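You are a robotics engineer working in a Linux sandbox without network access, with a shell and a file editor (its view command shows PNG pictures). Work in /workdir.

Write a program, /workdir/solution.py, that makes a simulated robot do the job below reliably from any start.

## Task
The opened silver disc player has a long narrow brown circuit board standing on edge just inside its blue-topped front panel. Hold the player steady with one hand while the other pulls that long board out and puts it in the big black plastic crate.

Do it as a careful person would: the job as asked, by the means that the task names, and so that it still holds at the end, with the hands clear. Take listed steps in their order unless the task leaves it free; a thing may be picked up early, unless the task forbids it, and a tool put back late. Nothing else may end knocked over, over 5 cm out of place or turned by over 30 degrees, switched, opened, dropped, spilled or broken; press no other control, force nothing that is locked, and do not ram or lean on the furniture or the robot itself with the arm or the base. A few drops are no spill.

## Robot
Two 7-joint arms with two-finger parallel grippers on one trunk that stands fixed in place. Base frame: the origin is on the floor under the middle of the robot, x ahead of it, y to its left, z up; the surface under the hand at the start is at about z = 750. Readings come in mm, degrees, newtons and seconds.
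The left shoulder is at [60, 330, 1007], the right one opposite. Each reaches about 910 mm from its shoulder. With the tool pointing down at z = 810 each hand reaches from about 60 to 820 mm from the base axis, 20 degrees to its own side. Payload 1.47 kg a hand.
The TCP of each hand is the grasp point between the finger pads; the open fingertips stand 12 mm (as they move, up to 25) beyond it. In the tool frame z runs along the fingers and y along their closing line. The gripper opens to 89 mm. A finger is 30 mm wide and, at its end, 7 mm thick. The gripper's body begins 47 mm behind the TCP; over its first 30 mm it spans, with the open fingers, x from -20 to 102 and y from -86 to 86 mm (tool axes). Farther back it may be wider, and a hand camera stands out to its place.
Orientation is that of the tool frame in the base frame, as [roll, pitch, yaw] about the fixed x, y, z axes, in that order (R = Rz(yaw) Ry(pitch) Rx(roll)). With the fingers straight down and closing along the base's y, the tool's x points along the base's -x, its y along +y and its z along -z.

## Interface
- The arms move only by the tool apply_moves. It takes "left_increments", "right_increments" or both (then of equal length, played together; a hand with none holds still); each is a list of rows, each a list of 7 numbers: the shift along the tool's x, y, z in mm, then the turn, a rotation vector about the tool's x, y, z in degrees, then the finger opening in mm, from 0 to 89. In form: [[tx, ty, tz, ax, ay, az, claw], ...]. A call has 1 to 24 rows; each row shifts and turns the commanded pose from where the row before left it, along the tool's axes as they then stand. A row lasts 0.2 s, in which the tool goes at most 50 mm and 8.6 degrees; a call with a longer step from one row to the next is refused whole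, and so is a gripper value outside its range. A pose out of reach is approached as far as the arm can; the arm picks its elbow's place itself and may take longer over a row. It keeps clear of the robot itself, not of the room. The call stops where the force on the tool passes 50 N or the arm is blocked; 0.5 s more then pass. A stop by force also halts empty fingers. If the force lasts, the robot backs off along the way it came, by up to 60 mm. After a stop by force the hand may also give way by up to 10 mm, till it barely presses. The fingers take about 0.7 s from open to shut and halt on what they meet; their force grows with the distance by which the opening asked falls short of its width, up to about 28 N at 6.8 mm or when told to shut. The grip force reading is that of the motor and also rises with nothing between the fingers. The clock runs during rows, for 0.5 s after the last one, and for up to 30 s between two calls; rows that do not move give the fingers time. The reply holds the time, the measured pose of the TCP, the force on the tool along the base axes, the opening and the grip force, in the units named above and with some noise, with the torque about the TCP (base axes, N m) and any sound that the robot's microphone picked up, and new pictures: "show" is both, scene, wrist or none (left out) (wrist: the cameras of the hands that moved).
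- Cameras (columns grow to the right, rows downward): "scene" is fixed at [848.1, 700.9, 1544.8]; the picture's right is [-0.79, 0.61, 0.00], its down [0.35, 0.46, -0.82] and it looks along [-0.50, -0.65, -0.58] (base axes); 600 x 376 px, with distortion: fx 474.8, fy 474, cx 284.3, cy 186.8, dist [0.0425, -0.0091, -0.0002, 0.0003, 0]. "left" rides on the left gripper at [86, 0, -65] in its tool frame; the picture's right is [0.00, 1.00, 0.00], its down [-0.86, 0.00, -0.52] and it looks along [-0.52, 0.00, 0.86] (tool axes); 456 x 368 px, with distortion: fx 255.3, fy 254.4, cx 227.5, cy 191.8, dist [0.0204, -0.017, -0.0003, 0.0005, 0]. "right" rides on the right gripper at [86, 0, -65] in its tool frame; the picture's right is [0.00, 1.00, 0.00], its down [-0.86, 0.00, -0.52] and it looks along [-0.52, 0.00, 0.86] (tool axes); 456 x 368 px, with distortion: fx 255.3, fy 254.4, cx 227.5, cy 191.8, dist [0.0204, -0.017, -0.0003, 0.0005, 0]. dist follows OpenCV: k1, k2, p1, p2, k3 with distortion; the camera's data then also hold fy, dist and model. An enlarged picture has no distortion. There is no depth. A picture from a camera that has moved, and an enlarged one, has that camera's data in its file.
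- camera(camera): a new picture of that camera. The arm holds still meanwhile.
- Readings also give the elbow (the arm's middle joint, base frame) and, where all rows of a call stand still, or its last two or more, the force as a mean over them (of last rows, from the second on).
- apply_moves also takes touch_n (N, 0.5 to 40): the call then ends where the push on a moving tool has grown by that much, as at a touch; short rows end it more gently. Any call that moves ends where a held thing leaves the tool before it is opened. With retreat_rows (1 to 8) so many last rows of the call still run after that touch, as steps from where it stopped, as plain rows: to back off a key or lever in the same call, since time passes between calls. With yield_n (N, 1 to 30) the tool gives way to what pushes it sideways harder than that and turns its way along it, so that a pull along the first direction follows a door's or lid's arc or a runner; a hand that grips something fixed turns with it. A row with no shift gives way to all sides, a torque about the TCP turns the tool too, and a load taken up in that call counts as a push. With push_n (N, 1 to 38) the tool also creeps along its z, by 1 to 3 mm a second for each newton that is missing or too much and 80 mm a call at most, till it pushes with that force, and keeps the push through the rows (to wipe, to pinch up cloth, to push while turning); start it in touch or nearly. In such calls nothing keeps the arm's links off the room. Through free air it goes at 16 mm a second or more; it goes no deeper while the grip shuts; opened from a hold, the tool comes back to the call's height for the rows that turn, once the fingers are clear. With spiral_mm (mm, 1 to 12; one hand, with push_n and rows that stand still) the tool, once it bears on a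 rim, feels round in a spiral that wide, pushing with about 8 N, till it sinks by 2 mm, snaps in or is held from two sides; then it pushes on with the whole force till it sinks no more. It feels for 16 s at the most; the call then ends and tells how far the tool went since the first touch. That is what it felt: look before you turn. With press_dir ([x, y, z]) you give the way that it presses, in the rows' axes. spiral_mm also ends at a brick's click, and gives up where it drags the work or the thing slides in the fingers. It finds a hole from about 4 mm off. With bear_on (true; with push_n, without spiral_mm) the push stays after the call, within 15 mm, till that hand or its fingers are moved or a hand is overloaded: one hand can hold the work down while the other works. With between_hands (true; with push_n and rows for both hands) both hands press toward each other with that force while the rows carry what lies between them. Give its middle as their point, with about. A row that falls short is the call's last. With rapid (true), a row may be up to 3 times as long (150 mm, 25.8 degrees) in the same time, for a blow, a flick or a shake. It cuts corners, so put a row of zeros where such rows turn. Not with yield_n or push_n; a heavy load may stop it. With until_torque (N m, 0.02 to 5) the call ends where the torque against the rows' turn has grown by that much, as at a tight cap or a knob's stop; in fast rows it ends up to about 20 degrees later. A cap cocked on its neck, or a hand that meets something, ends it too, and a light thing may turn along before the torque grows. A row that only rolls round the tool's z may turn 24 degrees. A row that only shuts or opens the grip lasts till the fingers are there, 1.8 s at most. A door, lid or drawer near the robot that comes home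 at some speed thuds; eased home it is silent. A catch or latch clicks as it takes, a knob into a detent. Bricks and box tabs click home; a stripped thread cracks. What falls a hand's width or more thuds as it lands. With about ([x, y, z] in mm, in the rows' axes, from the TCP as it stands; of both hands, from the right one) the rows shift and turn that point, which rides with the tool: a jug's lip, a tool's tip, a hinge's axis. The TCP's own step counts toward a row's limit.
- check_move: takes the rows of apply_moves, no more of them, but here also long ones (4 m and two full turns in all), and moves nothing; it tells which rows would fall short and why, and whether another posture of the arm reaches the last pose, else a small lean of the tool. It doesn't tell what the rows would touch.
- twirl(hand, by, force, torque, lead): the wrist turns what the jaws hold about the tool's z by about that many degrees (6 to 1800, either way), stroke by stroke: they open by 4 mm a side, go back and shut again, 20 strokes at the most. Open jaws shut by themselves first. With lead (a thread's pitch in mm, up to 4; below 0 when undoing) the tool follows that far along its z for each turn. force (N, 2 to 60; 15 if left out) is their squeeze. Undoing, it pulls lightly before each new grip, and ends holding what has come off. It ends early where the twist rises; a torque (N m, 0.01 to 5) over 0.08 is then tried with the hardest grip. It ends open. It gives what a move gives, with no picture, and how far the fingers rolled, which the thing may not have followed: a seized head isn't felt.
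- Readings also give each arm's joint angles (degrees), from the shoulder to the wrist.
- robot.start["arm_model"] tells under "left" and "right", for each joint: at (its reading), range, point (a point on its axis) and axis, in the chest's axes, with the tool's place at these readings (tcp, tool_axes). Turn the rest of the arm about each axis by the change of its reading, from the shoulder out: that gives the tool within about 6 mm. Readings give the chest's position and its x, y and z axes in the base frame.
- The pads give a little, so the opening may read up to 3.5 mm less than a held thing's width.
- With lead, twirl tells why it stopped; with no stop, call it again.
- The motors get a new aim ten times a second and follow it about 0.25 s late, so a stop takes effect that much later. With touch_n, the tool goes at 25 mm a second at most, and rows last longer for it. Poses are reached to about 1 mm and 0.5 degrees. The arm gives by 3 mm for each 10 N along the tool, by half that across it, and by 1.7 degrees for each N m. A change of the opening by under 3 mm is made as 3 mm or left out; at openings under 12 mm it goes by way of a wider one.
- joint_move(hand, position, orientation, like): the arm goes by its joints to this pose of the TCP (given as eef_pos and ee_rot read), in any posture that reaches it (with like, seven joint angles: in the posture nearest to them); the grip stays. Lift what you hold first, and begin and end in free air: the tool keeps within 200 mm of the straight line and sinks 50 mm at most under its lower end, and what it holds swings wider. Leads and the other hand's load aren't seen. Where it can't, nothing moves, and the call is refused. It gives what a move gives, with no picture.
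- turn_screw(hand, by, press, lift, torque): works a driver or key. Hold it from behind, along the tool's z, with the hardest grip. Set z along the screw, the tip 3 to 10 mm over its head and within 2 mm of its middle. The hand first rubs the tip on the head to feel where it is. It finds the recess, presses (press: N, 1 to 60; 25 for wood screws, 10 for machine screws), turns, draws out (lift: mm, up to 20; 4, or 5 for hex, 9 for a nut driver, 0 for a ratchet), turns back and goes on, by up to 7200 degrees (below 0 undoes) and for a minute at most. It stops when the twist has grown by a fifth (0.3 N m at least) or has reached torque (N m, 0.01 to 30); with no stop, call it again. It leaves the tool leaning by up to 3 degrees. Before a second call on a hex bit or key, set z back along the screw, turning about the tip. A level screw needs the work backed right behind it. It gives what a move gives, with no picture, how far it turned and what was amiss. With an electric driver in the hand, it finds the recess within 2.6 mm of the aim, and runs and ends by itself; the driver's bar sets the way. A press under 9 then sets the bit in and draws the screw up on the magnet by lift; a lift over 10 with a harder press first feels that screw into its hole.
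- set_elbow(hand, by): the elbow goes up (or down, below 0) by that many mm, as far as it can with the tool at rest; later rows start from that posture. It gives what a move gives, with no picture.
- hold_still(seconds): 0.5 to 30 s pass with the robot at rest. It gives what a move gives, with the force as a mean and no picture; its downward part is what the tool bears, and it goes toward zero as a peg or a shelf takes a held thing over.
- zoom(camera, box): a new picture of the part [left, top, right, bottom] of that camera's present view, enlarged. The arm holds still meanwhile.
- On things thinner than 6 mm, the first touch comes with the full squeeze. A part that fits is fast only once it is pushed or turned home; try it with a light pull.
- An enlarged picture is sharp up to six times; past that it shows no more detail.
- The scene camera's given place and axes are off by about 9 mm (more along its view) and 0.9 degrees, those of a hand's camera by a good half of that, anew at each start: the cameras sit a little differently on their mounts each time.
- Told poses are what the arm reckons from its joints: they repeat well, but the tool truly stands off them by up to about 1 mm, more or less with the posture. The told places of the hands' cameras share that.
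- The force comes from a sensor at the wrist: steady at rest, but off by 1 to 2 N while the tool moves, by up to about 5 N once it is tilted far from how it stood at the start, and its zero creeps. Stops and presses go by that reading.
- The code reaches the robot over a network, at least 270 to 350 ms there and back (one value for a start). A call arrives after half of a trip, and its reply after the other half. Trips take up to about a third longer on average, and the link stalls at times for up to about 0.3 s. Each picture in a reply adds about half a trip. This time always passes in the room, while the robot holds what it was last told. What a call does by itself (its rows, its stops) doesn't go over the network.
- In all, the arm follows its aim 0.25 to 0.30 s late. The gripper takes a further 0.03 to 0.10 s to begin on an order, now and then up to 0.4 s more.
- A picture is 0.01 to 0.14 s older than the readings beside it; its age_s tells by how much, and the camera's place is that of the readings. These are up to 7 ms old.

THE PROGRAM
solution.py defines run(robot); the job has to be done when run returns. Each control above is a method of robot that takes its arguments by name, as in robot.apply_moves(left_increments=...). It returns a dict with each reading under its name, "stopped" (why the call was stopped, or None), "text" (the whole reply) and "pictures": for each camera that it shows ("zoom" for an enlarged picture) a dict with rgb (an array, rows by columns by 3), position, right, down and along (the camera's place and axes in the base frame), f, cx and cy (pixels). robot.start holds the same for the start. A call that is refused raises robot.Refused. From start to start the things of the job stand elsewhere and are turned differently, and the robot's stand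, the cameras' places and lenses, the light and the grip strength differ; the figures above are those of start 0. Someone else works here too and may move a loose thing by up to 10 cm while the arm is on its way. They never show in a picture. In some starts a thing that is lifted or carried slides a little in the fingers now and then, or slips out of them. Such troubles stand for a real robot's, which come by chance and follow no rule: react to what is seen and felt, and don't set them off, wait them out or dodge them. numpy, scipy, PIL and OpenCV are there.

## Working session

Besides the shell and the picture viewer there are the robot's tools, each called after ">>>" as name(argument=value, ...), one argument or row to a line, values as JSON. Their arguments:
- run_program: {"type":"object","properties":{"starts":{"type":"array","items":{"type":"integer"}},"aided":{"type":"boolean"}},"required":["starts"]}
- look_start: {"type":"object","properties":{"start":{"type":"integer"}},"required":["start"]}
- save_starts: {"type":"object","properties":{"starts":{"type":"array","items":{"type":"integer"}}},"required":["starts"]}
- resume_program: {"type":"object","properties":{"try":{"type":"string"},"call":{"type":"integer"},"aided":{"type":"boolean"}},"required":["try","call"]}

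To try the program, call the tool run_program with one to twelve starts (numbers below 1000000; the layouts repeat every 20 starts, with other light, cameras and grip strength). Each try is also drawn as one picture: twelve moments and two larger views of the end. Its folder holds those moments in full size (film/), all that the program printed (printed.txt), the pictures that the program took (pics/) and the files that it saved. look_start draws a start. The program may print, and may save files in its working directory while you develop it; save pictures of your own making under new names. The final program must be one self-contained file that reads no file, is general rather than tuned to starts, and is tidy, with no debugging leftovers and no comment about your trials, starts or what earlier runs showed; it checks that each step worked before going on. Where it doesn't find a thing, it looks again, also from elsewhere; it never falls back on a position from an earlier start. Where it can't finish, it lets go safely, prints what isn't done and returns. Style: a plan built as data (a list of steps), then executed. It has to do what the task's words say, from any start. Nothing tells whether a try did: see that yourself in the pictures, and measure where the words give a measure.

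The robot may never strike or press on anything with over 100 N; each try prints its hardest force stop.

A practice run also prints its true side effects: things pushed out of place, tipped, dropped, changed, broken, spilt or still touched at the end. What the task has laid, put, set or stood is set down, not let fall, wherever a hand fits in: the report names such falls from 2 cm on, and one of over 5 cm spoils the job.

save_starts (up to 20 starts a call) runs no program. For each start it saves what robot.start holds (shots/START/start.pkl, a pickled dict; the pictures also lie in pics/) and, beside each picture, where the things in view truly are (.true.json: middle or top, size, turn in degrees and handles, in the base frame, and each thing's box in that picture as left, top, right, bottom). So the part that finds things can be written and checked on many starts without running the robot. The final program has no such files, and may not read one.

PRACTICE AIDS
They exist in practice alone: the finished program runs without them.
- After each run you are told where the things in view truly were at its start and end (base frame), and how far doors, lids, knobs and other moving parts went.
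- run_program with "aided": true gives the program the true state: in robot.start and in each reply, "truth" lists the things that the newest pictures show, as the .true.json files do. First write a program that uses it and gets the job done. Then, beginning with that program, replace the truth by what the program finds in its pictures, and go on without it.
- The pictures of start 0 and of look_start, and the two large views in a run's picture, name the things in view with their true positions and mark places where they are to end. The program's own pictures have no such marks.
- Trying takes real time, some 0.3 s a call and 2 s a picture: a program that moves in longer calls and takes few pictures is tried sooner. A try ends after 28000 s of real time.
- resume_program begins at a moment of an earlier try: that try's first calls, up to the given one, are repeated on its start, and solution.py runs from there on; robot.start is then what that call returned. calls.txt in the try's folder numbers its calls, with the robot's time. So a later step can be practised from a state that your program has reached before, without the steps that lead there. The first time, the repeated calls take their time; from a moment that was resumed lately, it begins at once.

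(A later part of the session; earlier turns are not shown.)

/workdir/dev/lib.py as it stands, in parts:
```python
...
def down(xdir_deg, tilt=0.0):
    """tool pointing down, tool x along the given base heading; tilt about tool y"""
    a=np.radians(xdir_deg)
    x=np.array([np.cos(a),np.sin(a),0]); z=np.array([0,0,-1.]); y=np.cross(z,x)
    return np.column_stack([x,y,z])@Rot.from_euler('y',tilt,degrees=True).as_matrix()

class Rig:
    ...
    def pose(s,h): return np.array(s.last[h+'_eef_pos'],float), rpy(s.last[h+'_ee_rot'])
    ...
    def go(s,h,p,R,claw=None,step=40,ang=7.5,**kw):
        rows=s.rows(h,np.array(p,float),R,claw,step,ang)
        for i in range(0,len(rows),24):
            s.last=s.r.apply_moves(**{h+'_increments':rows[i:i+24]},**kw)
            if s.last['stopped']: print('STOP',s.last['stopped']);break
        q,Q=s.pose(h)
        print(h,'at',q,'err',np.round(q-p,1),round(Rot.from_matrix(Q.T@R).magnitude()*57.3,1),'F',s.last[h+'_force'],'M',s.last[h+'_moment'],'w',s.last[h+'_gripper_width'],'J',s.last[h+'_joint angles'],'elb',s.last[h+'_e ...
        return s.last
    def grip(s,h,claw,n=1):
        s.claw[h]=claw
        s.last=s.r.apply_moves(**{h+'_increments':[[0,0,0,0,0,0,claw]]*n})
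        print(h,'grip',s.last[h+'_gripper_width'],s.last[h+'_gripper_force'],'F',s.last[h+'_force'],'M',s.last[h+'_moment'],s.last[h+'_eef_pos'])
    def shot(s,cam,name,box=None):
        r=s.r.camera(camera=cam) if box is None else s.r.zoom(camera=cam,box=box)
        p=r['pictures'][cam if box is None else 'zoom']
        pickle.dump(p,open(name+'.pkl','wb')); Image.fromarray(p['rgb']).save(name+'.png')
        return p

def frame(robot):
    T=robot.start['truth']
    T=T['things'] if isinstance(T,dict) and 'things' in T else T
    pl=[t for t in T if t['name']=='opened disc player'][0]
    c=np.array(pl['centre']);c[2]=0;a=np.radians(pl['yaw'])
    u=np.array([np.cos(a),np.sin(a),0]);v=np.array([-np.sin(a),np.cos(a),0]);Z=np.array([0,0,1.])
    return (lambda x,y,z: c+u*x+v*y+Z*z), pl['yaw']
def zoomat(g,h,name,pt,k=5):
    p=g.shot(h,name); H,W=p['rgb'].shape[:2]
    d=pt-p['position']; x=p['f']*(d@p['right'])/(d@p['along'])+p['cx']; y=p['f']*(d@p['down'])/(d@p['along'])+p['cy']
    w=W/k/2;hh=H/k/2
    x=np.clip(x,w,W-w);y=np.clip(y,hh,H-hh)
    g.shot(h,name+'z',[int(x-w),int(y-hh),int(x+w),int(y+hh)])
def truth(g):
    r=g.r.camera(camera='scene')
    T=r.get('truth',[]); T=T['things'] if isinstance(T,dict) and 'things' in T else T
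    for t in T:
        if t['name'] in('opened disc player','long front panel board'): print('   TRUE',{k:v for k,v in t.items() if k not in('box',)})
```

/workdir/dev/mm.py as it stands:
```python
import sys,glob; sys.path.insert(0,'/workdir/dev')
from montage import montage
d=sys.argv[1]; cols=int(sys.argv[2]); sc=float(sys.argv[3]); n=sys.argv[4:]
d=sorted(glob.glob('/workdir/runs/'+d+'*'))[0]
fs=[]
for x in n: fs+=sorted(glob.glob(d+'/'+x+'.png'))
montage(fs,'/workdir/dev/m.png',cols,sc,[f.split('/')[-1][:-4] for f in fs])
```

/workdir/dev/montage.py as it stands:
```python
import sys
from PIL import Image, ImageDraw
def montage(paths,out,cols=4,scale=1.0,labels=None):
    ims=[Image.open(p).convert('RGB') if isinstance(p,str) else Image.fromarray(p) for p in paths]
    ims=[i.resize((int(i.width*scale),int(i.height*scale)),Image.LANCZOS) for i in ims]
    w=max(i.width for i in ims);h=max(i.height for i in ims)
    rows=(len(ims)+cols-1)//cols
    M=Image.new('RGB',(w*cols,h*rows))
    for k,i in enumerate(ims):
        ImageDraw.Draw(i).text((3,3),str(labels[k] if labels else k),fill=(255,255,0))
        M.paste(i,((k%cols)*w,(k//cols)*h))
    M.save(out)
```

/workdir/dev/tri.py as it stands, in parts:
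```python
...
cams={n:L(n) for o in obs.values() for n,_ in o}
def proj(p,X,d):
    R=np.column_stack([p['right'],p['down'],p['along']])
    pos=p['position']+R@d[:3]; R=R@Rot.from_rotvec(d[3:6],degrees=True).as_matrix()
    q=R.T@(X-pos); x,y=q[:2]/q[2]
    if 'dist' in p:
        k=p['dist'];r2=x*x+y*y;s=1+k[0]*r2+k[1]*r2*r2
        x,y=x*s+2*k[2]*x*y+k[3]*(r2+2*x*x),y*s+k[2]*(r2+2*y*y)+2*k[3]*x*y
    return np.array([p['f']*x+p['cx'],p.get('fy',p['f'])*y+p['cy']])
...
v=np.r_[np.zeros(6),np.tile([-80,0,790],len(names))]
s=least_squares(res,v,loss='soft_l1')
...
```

View /workdir/dev/m.png

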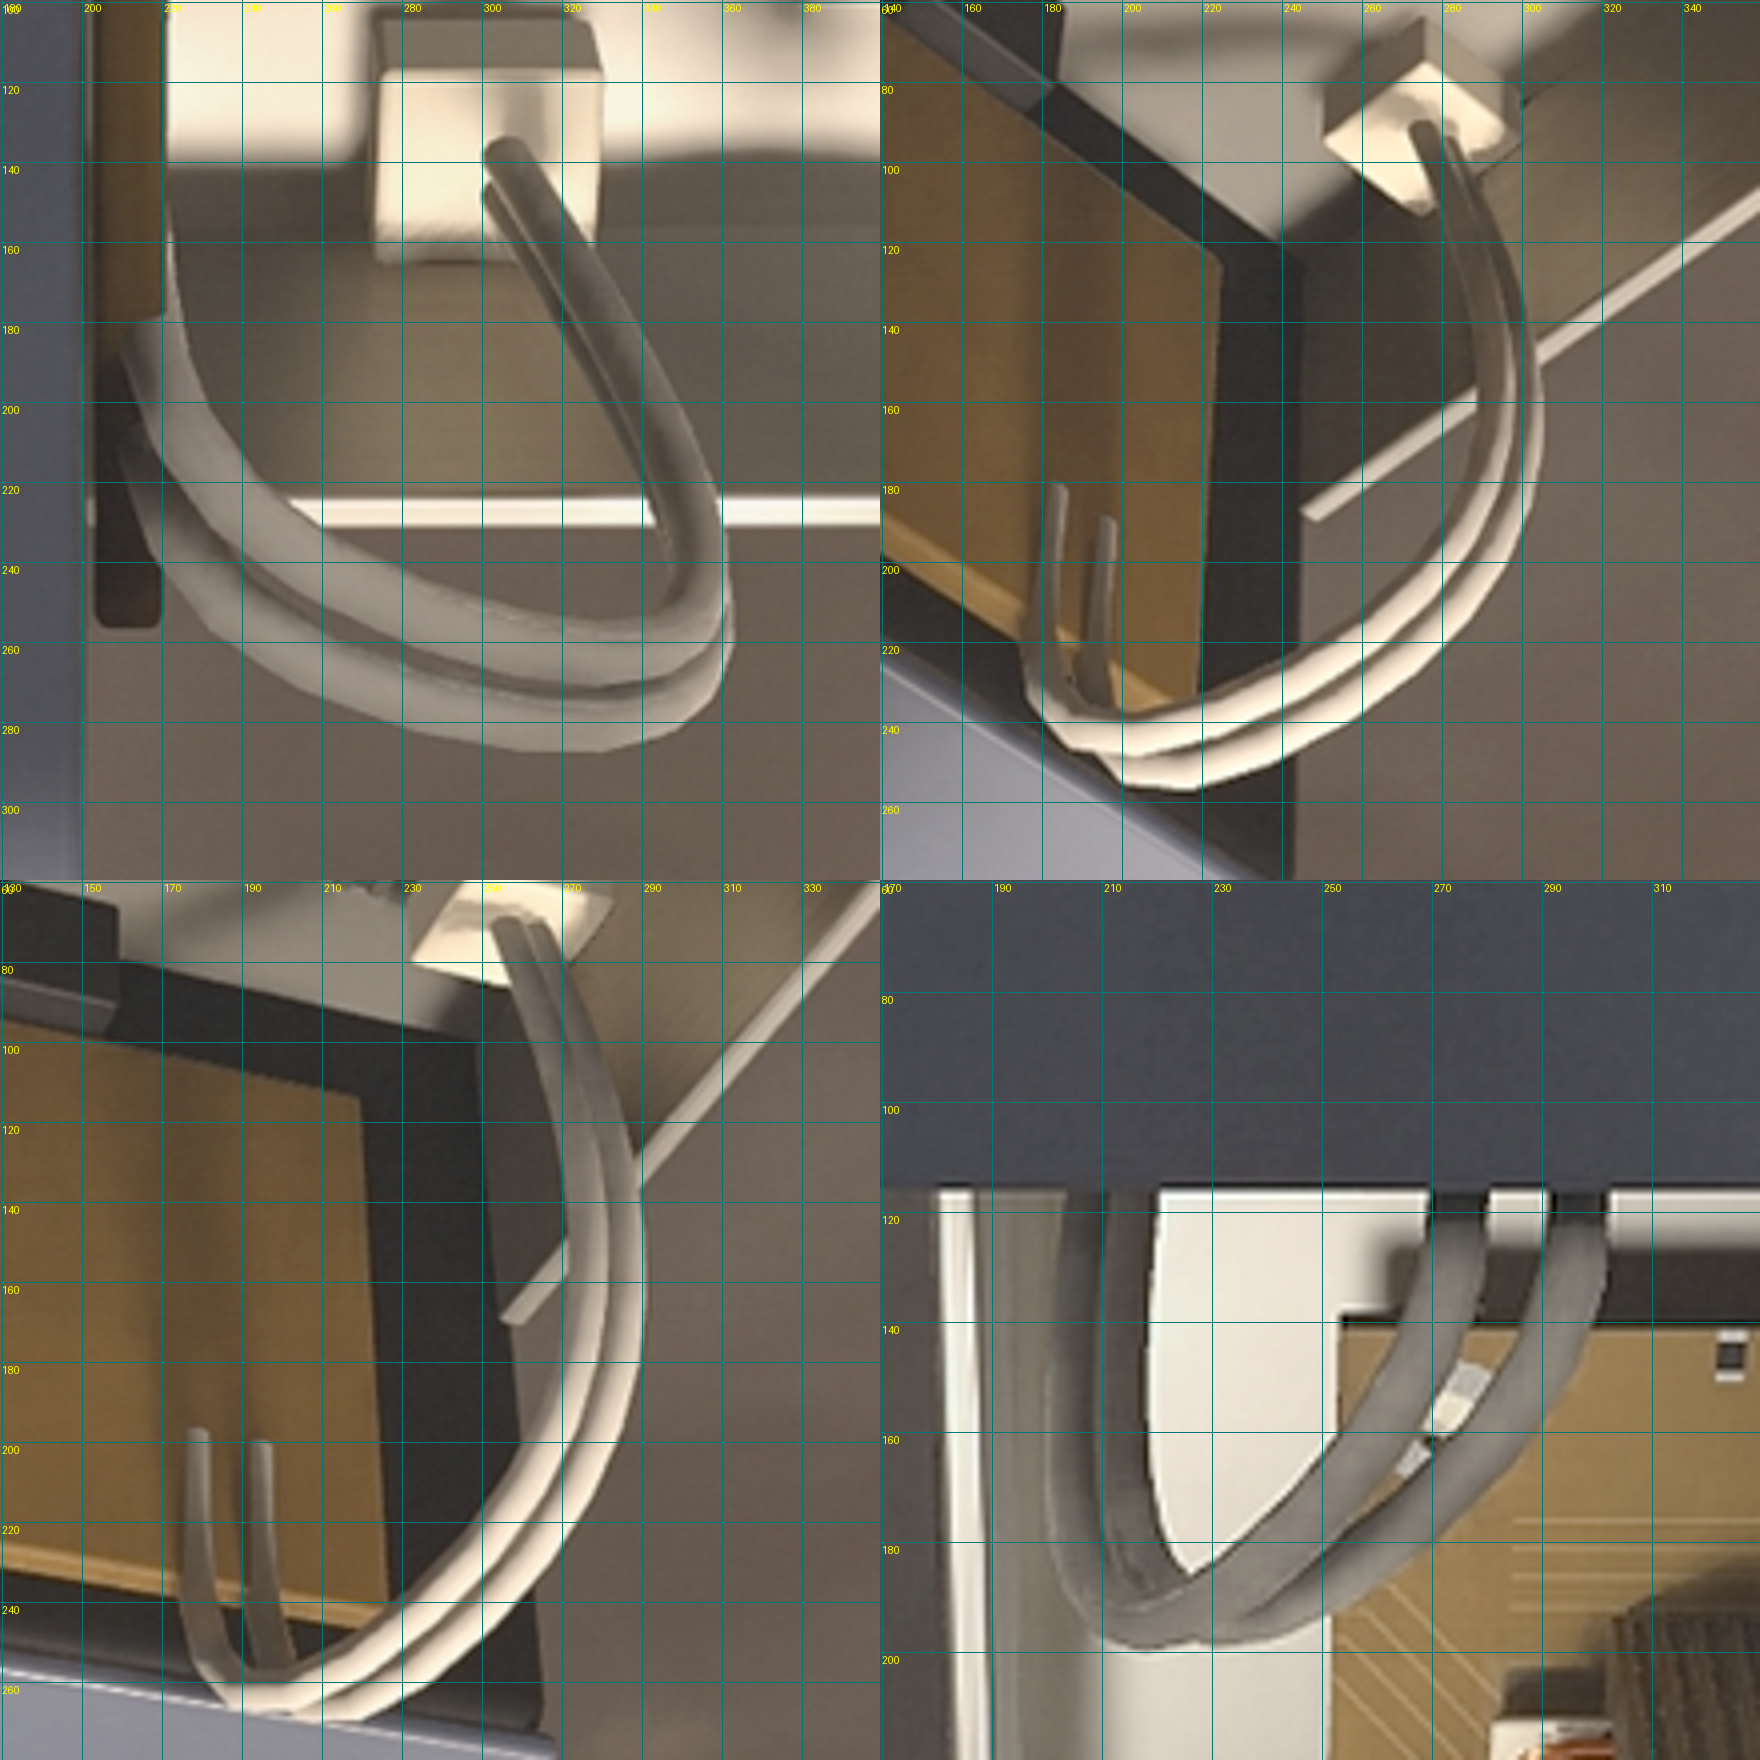

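```bash
cd /workdir; cat > dev/wire.py <<'E'
exec(open('dev/tri.py').read().split("print(np.round(s.x")[0])
from scipy.interpolate import CubicSpline
d=s.x[:6]
def px(k,b,sc,pts): return np.array([((x-(k%2)*880)/sc+b[0]-.5,(y-(k//2)*880)/sc+b[1]-.5) for x,y in pts])
V={'b1z':(0,(180,100),4),'b6z':(1,(140,60),4),'b7z':(2,(130,60),4)}
W1={'b1z':[(150,340),(170,420),(210,490),(290,555),(420,610),(560,648),(650,640),(695,590),(690,500),(650,390),(590,270),(510,155)],
    'b6z':[(1055,490),(1047,580),(1042,660),(1065,715),(1120,735),(1200,715),(1300,665),(1400,590),(1470,500),(1497,400),(1490,300),(1460,210),(1422,130)],
    'b7z':[(198,1435),(195,1520),(198,1610),(220,1675),(270,1698),(340,1675),(440,1600),(530,1480),(580,1350),(588,1230),(570,1100),(540,1000),(507,925)]}
W2={'b1z':[(145,450),(175,540),(240,615),(340,675),(460,715),(570,732),(660,715),(715,650)],
    'b6z':[(1106,525),(1098,620),(1098,700),(1130,765),(1185,772),(1260,745),(1360,690),(1450,610),(1510,520),(1530,430),(1518,320),(1485,220),(1448,142)],
    'b7z':[(262,1445),(262,1540),(266,1620),(330,1705),(400,1680),(480,1610),(560,1500),(615,1370),(628,1250),(610,1120),(575,1010),(540,930)]}
out=[]
for Wd,y0,y1 in((W1,-151,-166.3),(W2,-155,-168)):
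    init=np.array([[-86,y0,789.5],[-86,y0,800],[-83,y0-2,807],[-74,y0-6,807],[-66,-163,797],[-65,y1,780],[-69.6,y1,758]],float)
    t=np.linspace(0,6,600)
    def r(v):
        C=CubicSpline(np.arange(7),v.reshape(7,3),bc_type='natural')(t)
        X=c+C@Rl.T; o=[]
        for n,pts in Wd.items():
            uv=np.array([proj(cams[n],x,d) for x in X[::3]])
            uv=np.column_stack([np.interp(np.linspace(0,199,2000),np.arange(200),uv[:,i]) for i in(0,1)])
            P=px(*V[n],pts); o+=list(np.min(np.linalg.norm(uv[None]-P[:,None],axis=2),axis=1))
        return np.r_[o,(v-init.ravel())*np.r_[[3]*3,[.15]*15,[3]*3]]
    q=least_squares(r,init.ravel(),diff_step=1e-4,max_nfev=40)
    print(np.round(q.x.reshape(7,3),1),np.sqrt(np.mean(q.fun**2)))
    out.append(CubicSpline(np.arange(7),q.x.reshape(7,3),bc_type='natural')(np.linspace(0,6,121)))
np.save('dev/wires.npy',np.array(out))
for w in out: print(np.round(w[::8],1))
E
python3 dev/wire.py
```

```text
[[ -85.8 -151.1  789.4]
 [ -85.8 -151.4  802. ]
 [ -83.  -153.6  807. ]
 [ -76.6 -157.8  806.3]
 [ -66.8 -164.5  797.3]
 [ -65.1 -167.2  777.8]
 [ -69.7 -166.2  757.9]] 0.6589778033140594
[[ -85.8 -155.2  789.4]
 [ -85.5 -155.9  803.7]
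 [ -79.3 -160.1  806.9]
 [ -71.9 -166.2  801.4]
 [ -68.5 -163.9  803.9]
 [ -63.8 -168.8  787.2]
 [ -69.2 -168.2  757.9]] 0.6803638677252145
[[ -85.8 -151.1  789.4]
 [ -86.  -151.1  795. ]
 [ -86.  -151.2  800. ]
 [ -85.5 -151.6  803.6]
 [ -84.5 -152.5  805.8]
 [ -83.  -153.6  807. ]
 [ -81.  -154.9  807.4]
 [ -78.3 -156.7  807. ]
 [ -74.6 -159.1  805.4]
 [ -70.4 -161.9  802.3]
 [ -66.8 -164.5  797.3]
 [ -65.  -166.2  790.2]
 [ -64.7 -167.1  782. ]
 [ -65.7 -167.2  773.7]
 [ -67.5 -166.8  765.7]
 [ -69.7 -166.2  757.9]]
[[ -85.8 -155.2  789.4]
 [ -86.1 -155.3  795.8]
 [ -86.  -155.6  801.5]
 [ -84.7 -156.4  805.5]
 [ -82.4 -157.8  807.3]
 [ -79.3 -160.1  806.9]
 [ -75.9 -163.2  804.4]
 [ -73.  -165.7  801.9]
 [ -71.1 -166.1  801.8]
 [ -69.9 -164.7  803.6]
 [ -68.5 -163.9  803.9]
 [ -66.2 -165.3  799.9]
 [ -64.2 -167.8  792.1]
 [ -64.1 -169.3  781.9]
 [ -66.1 -169.2  770.2]
 [ -69.2 -168.2  757.9]]
```

```bash
cd /workdir; cat >> dev/lib.py <<'E'
def wiregrip(P,yaw,theta=20,psi=-35,s0=9.0,ztip=783,flip=False,noff=0.0):
    """pose whose pad edge passes (s0, 807) and whose lower tip corner is at ztip"""
    a=np.radians(yaw+psi); t=np.array([np.cos(a),np.sin(a),0]); n=np.array([-np.sin(a),np.cos(a),0]); Z=np.array([0,0,1.])
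    th=np.radians(theta); z=t*np.sin(th)-Z*np.cos(th); x=t*np.cos(th)+Z*np.sin(th)
    o=P(-86,-153,807)+t*s0+n*noff
    corner=o+z*(807-ztip)/np.cos(th)
    p=corner+15*x-25*z
    if flip: x=-x
    return p,np.column_stack([x,np.cross(z,x),z])
E
cat > dev/e4.py <<'E'
def run(robot):
    g=Rig(robot); P,yaw=frame(robot)
    RL=down(yaw+60)
    g.go('left',P(10,0,1000),RL,claw=0)
    g.go('left',P(10,0,800),RL)
    g.go('left',P(10,0,765),RL,touch_n=4)
    g.last=robot.apply_moves(left_increments=[[0,0,0,0,0,0,0]]*10,push_n=25,bear_on=True); print(g.last['text'][:400])
    p,R=wiregrip(P,yaw,theta=20,s0=11)
    g.go('right',p-R[:,2]*150+[0,-50,0],R,claw=16)
    g.go('right',p-R[:,2]*45,R); zoomat(g,'right','c1',P(-75,-160,800),3)
    g.go('right',p,R,touch_n=4); zoomat(g,'right','c2',P(-75,-160,800),3)
    g.grip('right',0); zoomat(g,'right','c3',P(-75,-160,800),3); g.shot('scene','s3'); truth(g)
    for i in range(14):
        d=R.T@np.array([0,0,1.0 if i<10 else 5])
        g.last=robot.apply_moves(right_increments=[[*d,0,0,0,0]]+[[0]*7]*2)
        l=g.last; print(i,l['right_eef_pos'],'F',l['right_force'],'M',l['right_moment'],'w',l['right_gripper_width'],'LF',l['left_force'],l['stopped'],[x for x in l['text'].split('\n') if 'sound' in x or 'hear' in x])
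        if i%3==0: truth(g)
    truth(g); zoomat(g,'right','c4',P(-75,-160,820),3); g.shot('scene','s4')
E
cat dev/lib.py dev/e4.py > solution.py
```

```text
(no output)
```

>>> run_program(
  starts=[2],
  aided=true,
)

```text
start 2: the program ran to its end; ended at 46 s after 39 calls; force stops 0; side effects: disc player is still touched; front board is still touched; picture: runs/005_start2/film.png
truly, at the start (base frame, mm): opened disc player middle [384.0, 238.0, 778.0], turned 124.0 degrees; long front panel board middle [433.0, 180.0, 781.0], turned 124.0 degrees; plastic crate middle [400.0, -182.0, 835.0], turned -180.0 degrees
truly, at the end (base frame, mm): opened disc player middle [385.0, 238.0, 778.0], turned 124.0 degrees; long front panel board middle [433.0, 180.0, 812.0], turned 124.0 degrees; plastic crate middle [400.0, -182.0, 835.0], turned -180.0 degrees; red wiring loom middle [335.0, 299.0, 772.0]; white loom plug middle [279.0, 227.0, 770.0], turned 124.0 degrees; power supply board middle [475.0, 310.0, 772.0], turned 124.0 degrees; green logic board middle [282.0, 176.0, 766.0], turned 124.0 degrees; adapter cover middle [672.0, 116.0, 787.0], turned 85.0 degrees; wall adapter middle [665.0, 109.0, 761.0], turned 85.0 degrees; video tape mechanism middle [733.0, 502.0, 807.0], turned 99.0 degrees; tied cable bundle middle [390.0, 530.0, 756.0], turned 115.0 degrees; slim hard drive middle [906.0, 179.0, 788.0], turned -133.0 degrees; video recorder chassis middle [863.0, 522.0, 874.0], turned 99.0 degrees; disc loader frame middle [921.0, 184.0, 765.0], turned -133.0 degrees; medium transformer middle [630.0, -130.0, 774.0], turned 105.0 degrees; recorder main board middle [867.0, 519.0, 867.0], turned 99.0 degrees
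t': 0, 'foot_top_z': [750.0, 806.0]}
   TRUE {'name': 'long front panel board', 'centre': [434.0, 180.0, 781.0], 'size': [25.0, 327.0, 56.0], 'yaw': 124.0, 'tilt': 0, 'foot_top_z': [753.0, 810.0]}
4 [559.1, 277.1, 813.0] F [-3.3, -2.6, -3.1] M [0.07, -0.14, -0.09] w 4.3 LF [-10.0, 2.9, 24.6] None []
5 [559.8, 276.8, 815.9] F [-1.4, 0.1, -1.8] M [0.07, -0.14, -0.04] w 4.3 LF [-7.7, 2.3, 17.8] None ['heard: pop']
6 [559.9, 276.9, 819.4] F [-0.3, 0.2, -0.2] M [-0.01, -0.09, -0.01] w 4.3 LF [-9.7, 2.8, 24.0] None []
   TRUE {'name': 'opened disc player', 'centre': [385.0, 238.0, 778.0], 'size': [217.0, 350.0, 56.0], 'yaw': 124.0, 'tilt': 0, 'foot_top_z': [750.0, 806.0]}
   TRUE {'name': 'long front panel board', 'centre': [434.0, 180.0, 789.0], 'size': [25.0, 327.0, 56.0], 'yaw': 124.0, 'tilt': 1, 'foot_top_z': [760.0, 819.0]}
7 [559.8, 277.0, 819.4] F [-0.4, 0.0, -0.3] M [0.02, -0.1, -0.02] w 4.3 LF [-9.2, 2.9, 24.0] None []
8 [559.8, 276.6, 820.9] F [-0.3, 0.0, -0.5] M [0.04, -0.09, -0.01] w 4.3 LF [-9.4, 2.8, 24.2] None []
9 [559.6, 276.9, 821.4] F [-0.3, 0.1, -0.5] M [0.02, -0.08, -0.01] w 4.3 LF [-9.2, 2.7, 23.9] None []
   TRUE {'name': 'opened disc player', 'centre': [385.0, 238.0, 778.0], 'size': [217.0, 350.0, 56.0], 'yaw': 124.0, 'tilt': 0, 'foot_top_z': [750.0, 806.0]}
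   TRUE {'name': 'long front panel board', 'centre': [434.0, 181.0, 792.0], 'size': [25.0, 327.0, 56.0], 'yaw': 124.0, 'tilt': 1, 'foot_top_z': [762.0, 821.0]}
10 [559.1, 276.6, 827.0] F [-0.3, 0.0, -0.5] M [0.03, -0.08, -0.02] w 4.3 LF [-8.9, 2.9, 23.8] None []
11 [559.2, 276.2, 831.8] F [-0.2, 0.1, -0.3] M [0.01, -0.06, -0.01] w 4.3 LF [-8.8, 3.1, 23.8] None []
12 [559.3, 275.8, 836.5] F [-0.1, 0.5, -0.2] M [-0.02, -0.04, 0.01] w 4.3 LF [-8.5, 2.9, 23.4] None []
   TRUE {'name': 'opened disc player', 'centre': [385.0, 238.0, 778.0], 'size': [217.0, 350.0, 56.0], 'yaw': 124.0, 'tilt': 0, 'foot_top_z': [750.0, 806.0]}
   TRUE {'name': 'long front panel board', 'centre': [433.0, 180.0, 807.0], 'size': [25.0, 327.0, 56.0], 'yaw': 124.0, 'tilt': 1, 'foot_top_z': [777.0, 836.0]}
13 [559.0, 275.5, 841.7] F [-0.1, 0.2, -0.5] M [0.0, -0.05, 0.0] w 4.3 LF [-9.5, 1.7, 26.1] None []
   TRUE {'name': 'opened disc player', 'centre': [385.0, 238.0, 778.0], 'size': [217.0, 350.0, 56.0], 'yaw': 124.0, 'tilt': 0, 'foot_top_z': [750.0, 806.0]}
   TRUE {'name': 'long front panel board', 'centre': [433.0, 180.0, 812.0], 'size': [25.0, 327.0, 56.0], 'yaw': 124.0, 'tilt': 1, 'foot_top_z': [782.0, 842.0]}
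```

```bash
cd /workdir; grep -v TRUE runs/005_start2/printed.txt | cut -c1-200 | head -30; python3 dev/mm.py 005 3 1.1 'c?z' 's?' c2 c4
```

```text
left at [378.5 246.  999.7] err [ 0.1 -0.3 -0.3] 0.4 F [0.1, -0.1, 0.1] M [0.01, 0.01, 0.0] w 0.0 J [51.5, -33.7, -30.2, 137.6, -16.8, 73.4, -145.4] elb [3.0, 443.9, 1276.1]
left at [379.8 246.4 800.6] err [1.4 0.1 0.6] 0.3 F [-0.1, 0.1, 0.5] M [0.0, -0.03, 0.0] w 0.0 J [55.7, -9.7, -43.2, 156.9, -13.2, 30.8, -151.5] elb [82.9, 360.1, 1302.0]
STOP stopped in row 1 (left hand): the force on the tool changed by as much as was asked; the commanded pose now lies on the row's line, as far along as the tool got
left at [378.2 246.7 777.1] err [-0.2  0.4 12.1] 0.3 F [-0.6, 0.1, 0.8] M [0.0, -0.04, 0.01] w 0.0 J [58.1, -3.8, -44.7, 157.9, -6.5, 24.7, -156.4] elb [101.0, 334.1, 1301.8]
time: 8.6
left_eef_pos: [378.4, 246.6, 776.9]
left_ee_rot: [-180.0, 0.0, -175.8]
left_force: [-9.2, 2.4, 21.6]
left_mean force: [-11.08, 2.44, 23.61]
left_still pressing with: 25
left_moment: [0.08, 0.21, 0.0]
left_gripper_width: 0.0
left_gripper_force: 22.2
left_joint angles: [58.2, -3.5, -44.7, 157.7, -5.8, 24.9, -157.0]
left_elbow: [102.1, 333.1, 1301.9]
right_eef_pos: [375.8, -107.6, 1169.6]
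r
right at [558.6 175.9 952.8] err [ 0.1 -0.3  0.2] 0.1 F [-0.2, 0.0, -0.2] M [0.0, -0.03, -0.01] w 15.6 J [51.0, 41.0, -15.8, 66.8, 28.7, 62.4, -60.0] elb [216.1, -160.0, 1195.0]
right at [559.3 262.3 852.9] err [ 0.2  0.2 -1. ] 0.1 F [0.1, 0.0, -0.2] M [0.01, 0.01, 0.01] w 15.6 J [50.8, 65.6, -12.2, 39.7, 27.6, 62.4, -52.2] elb [251.0, -113.9, 1081.0]
right at [559.1 277.1 812.7] err [-0.3 -0.4  1.1] 0.2 F [-0.2, 0.1, 0.1] M [-0.04, -0.03, -0.02] w 15.6 J [49.5, 77.1, -10.9, 25.1, 26.2, 64.4, -49.2] elb [261.0, -111.1, 1022.2]
right grip 4.3 26.2 F [-4.1, -4.1, 0.7] M [0.0, -0.11, -0.09] [558.7, 277.0, 812.7]
0 [558.9, 277.1, 812.7] F [-3.6, -3.3, 0.6] M [0.0, -0.15, -0.11] w 4.3 LF [-10.4, 3.0, 24.7] None []
1 [559.0, 277.1, 812.7] F [-3.9, -3.2, -0.1] M [-0.04, -0.1, -0.09] w 4.3 LF [-10.3, 3.0, 24.8] None []
2 [559.1, 277.0, 812.9] F [-3.3, -1.6, -1.3] M [0.0, -0.12, -0.12] w 4.3 LF [-10.2, 3.0, 24.9] None []
3 [559.1, 277.1, 812.9] F [-3.3, -2.7, -1.9] M [0.03, -0.12, -0.08] w 4.3 LF [-10.1, 3.1, 24.7] None []
4 [559.1, 277.1, 813.0] F [-3.3, -2.6, -3.1] M [0.07, -0.14, -0.09] w 4.3 LF [-10.0, 2.9, 24.6] None []
5 [559.8, 276.8, 815.9] F [-1.4, 0.1, -1.8] M [0.07, -0.14, -0.04] w 4.3 LF [-7.7, 2.3, 17.8] None ['heard: pop']
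6 [559.9, 276.9, 819.4] F [-0.3, 0.2, -0.2] M [-0.01, -0.09, -0.01] w 4.3 LF [-9.7, 2.8, 24.0] None []
7 [559.8, 277.0, 819.4] F [-0.4, 0.0, -0.3] M [0.02, -0.1, -0.02] w 4.3 LF [-9.2, 2.9, 24.0] None []
8 [559.8, 276.6, 820.9] F [-0.3, 0.0, -0.5] M [0.04, -0.09, -0.01] w 4.3 LF [-9.4, 2.8, 24.2] None []
```

View /workdir/dev/m.png

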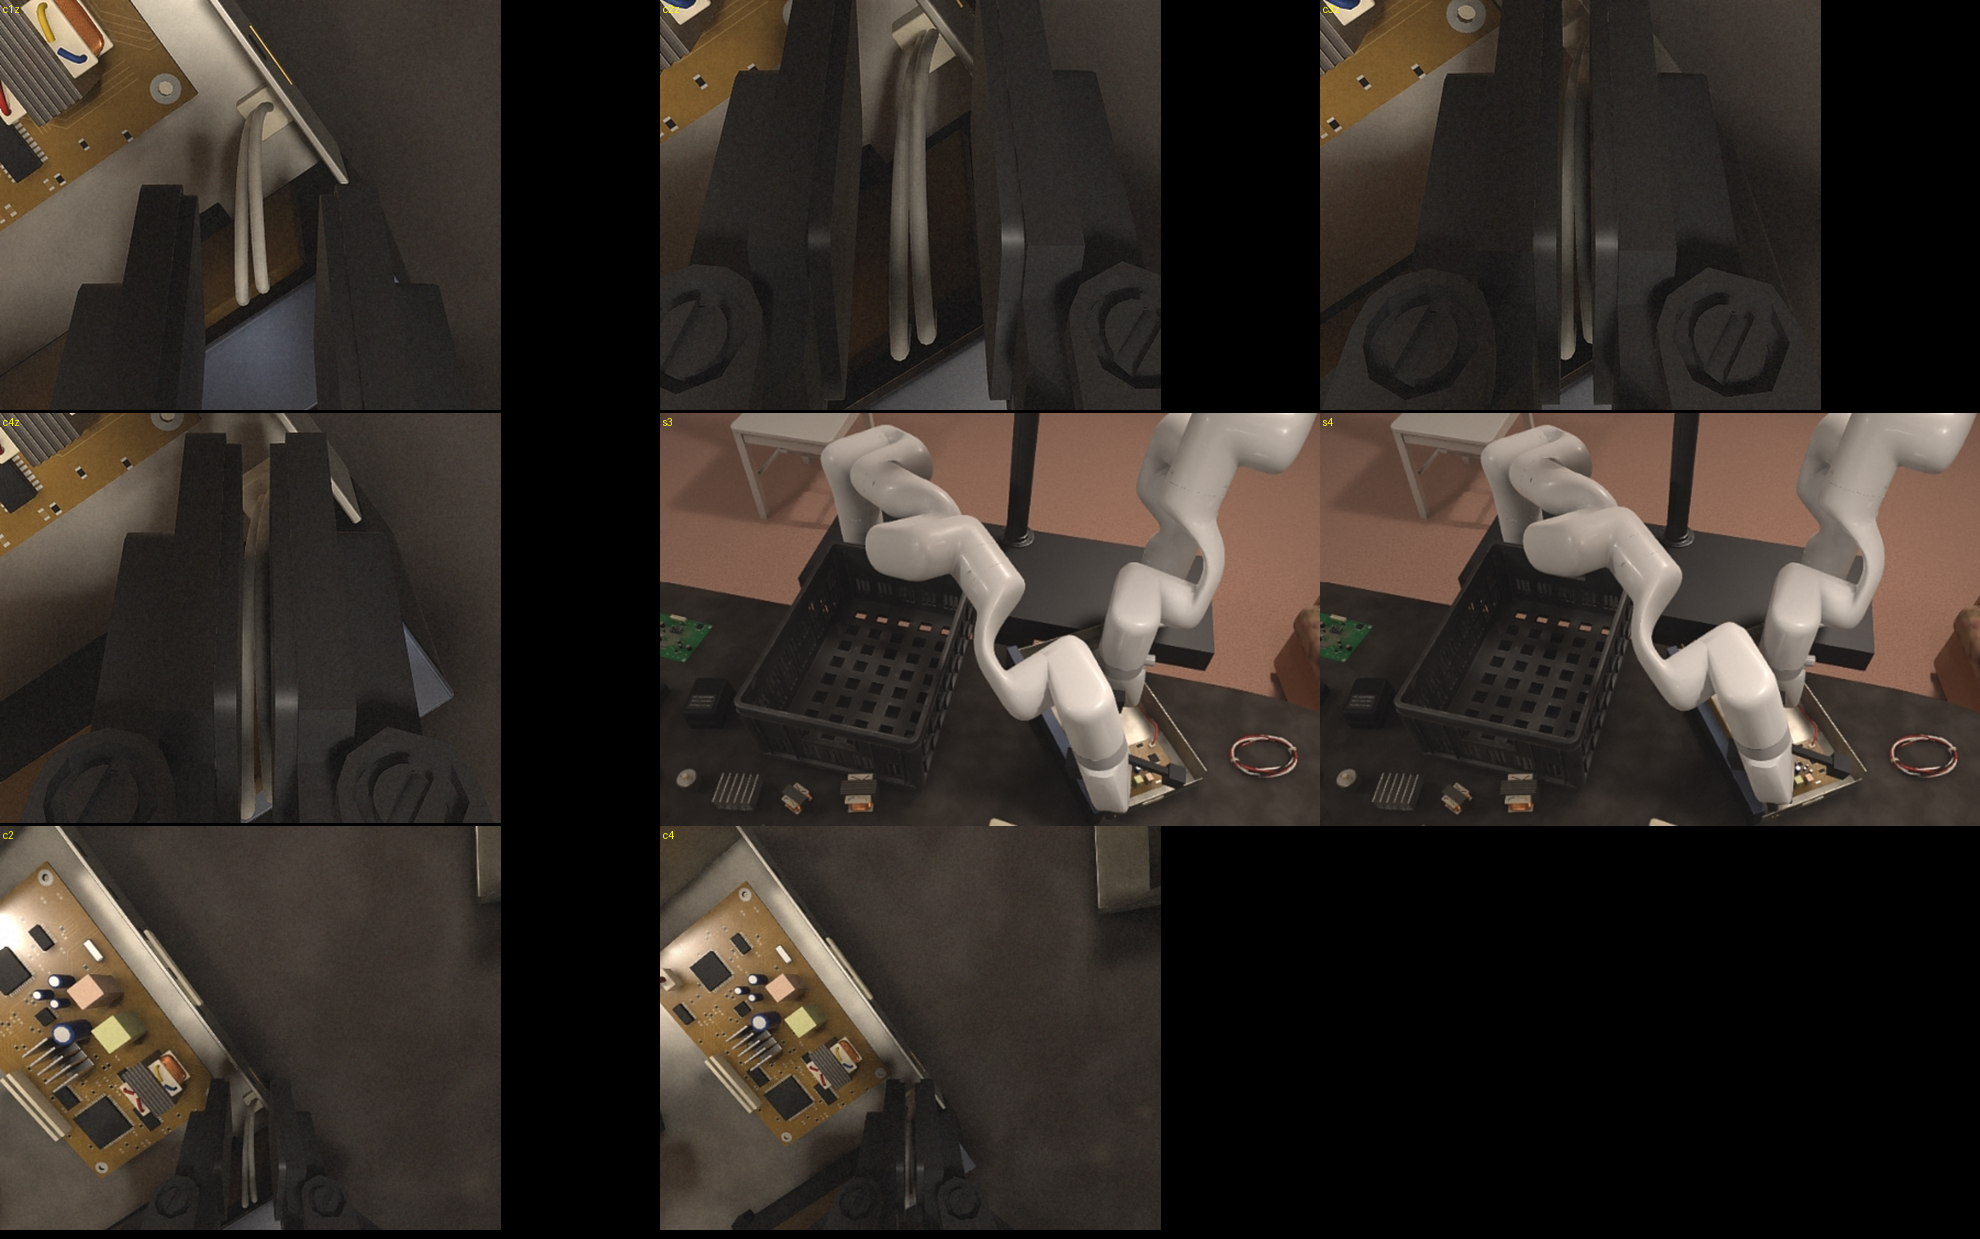

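```bash
cd /workdir; cat > dev/e5.py <<'E'
def run(robot):
    g=Rig(robot); P,yaw=frame(robot)
    import builtins,io,contextlib
    RL=down(yaw+60)
    with contextlib.redirect_stdout(io.StringIO()):
        g.go('left',P(10,0,1000),RL,claw=0)
        g.go('left',P(10,0,790),RL)
        g.go('left',P(10,0,765),RL,touch_n=4)
        g.last=robot.apply_moves(left_increments=[[0,0,0,0,0,0,0]]*10,push_n=30,bear_on=True)
        far=P(0,0,0)[0]>420
        p,R=wiregrip(P,yaw,theta=50 if far else 25,s0=9 if far else 10,ztip=789 if far else 783)
        g.go('right',p-R[:,2]*100+[0,-30,50],R,claw=16)
        g.go('right',p-R[:,2]*35,R)
    g.go('right',p,R,touch_n=4)
    g.grip('right',0)
    out=[]
    for i in range(40):
        d=R.T@np.array([0,0,1.0])
        g.last=l=robot.apply_moves(right_increments=[[*d,0,0,0,0]])
        out.append(l['right_force'][2])
        if 'pop' in l['text']: break
    print('FZ',out,'M',l['right_moment'])
    g.go('right',g.pose('right')[0]+[0,0,70],R); truth(g)
E
cat dev/lib.py dev/e5.py > solution.py
```

```text
(no output)
```

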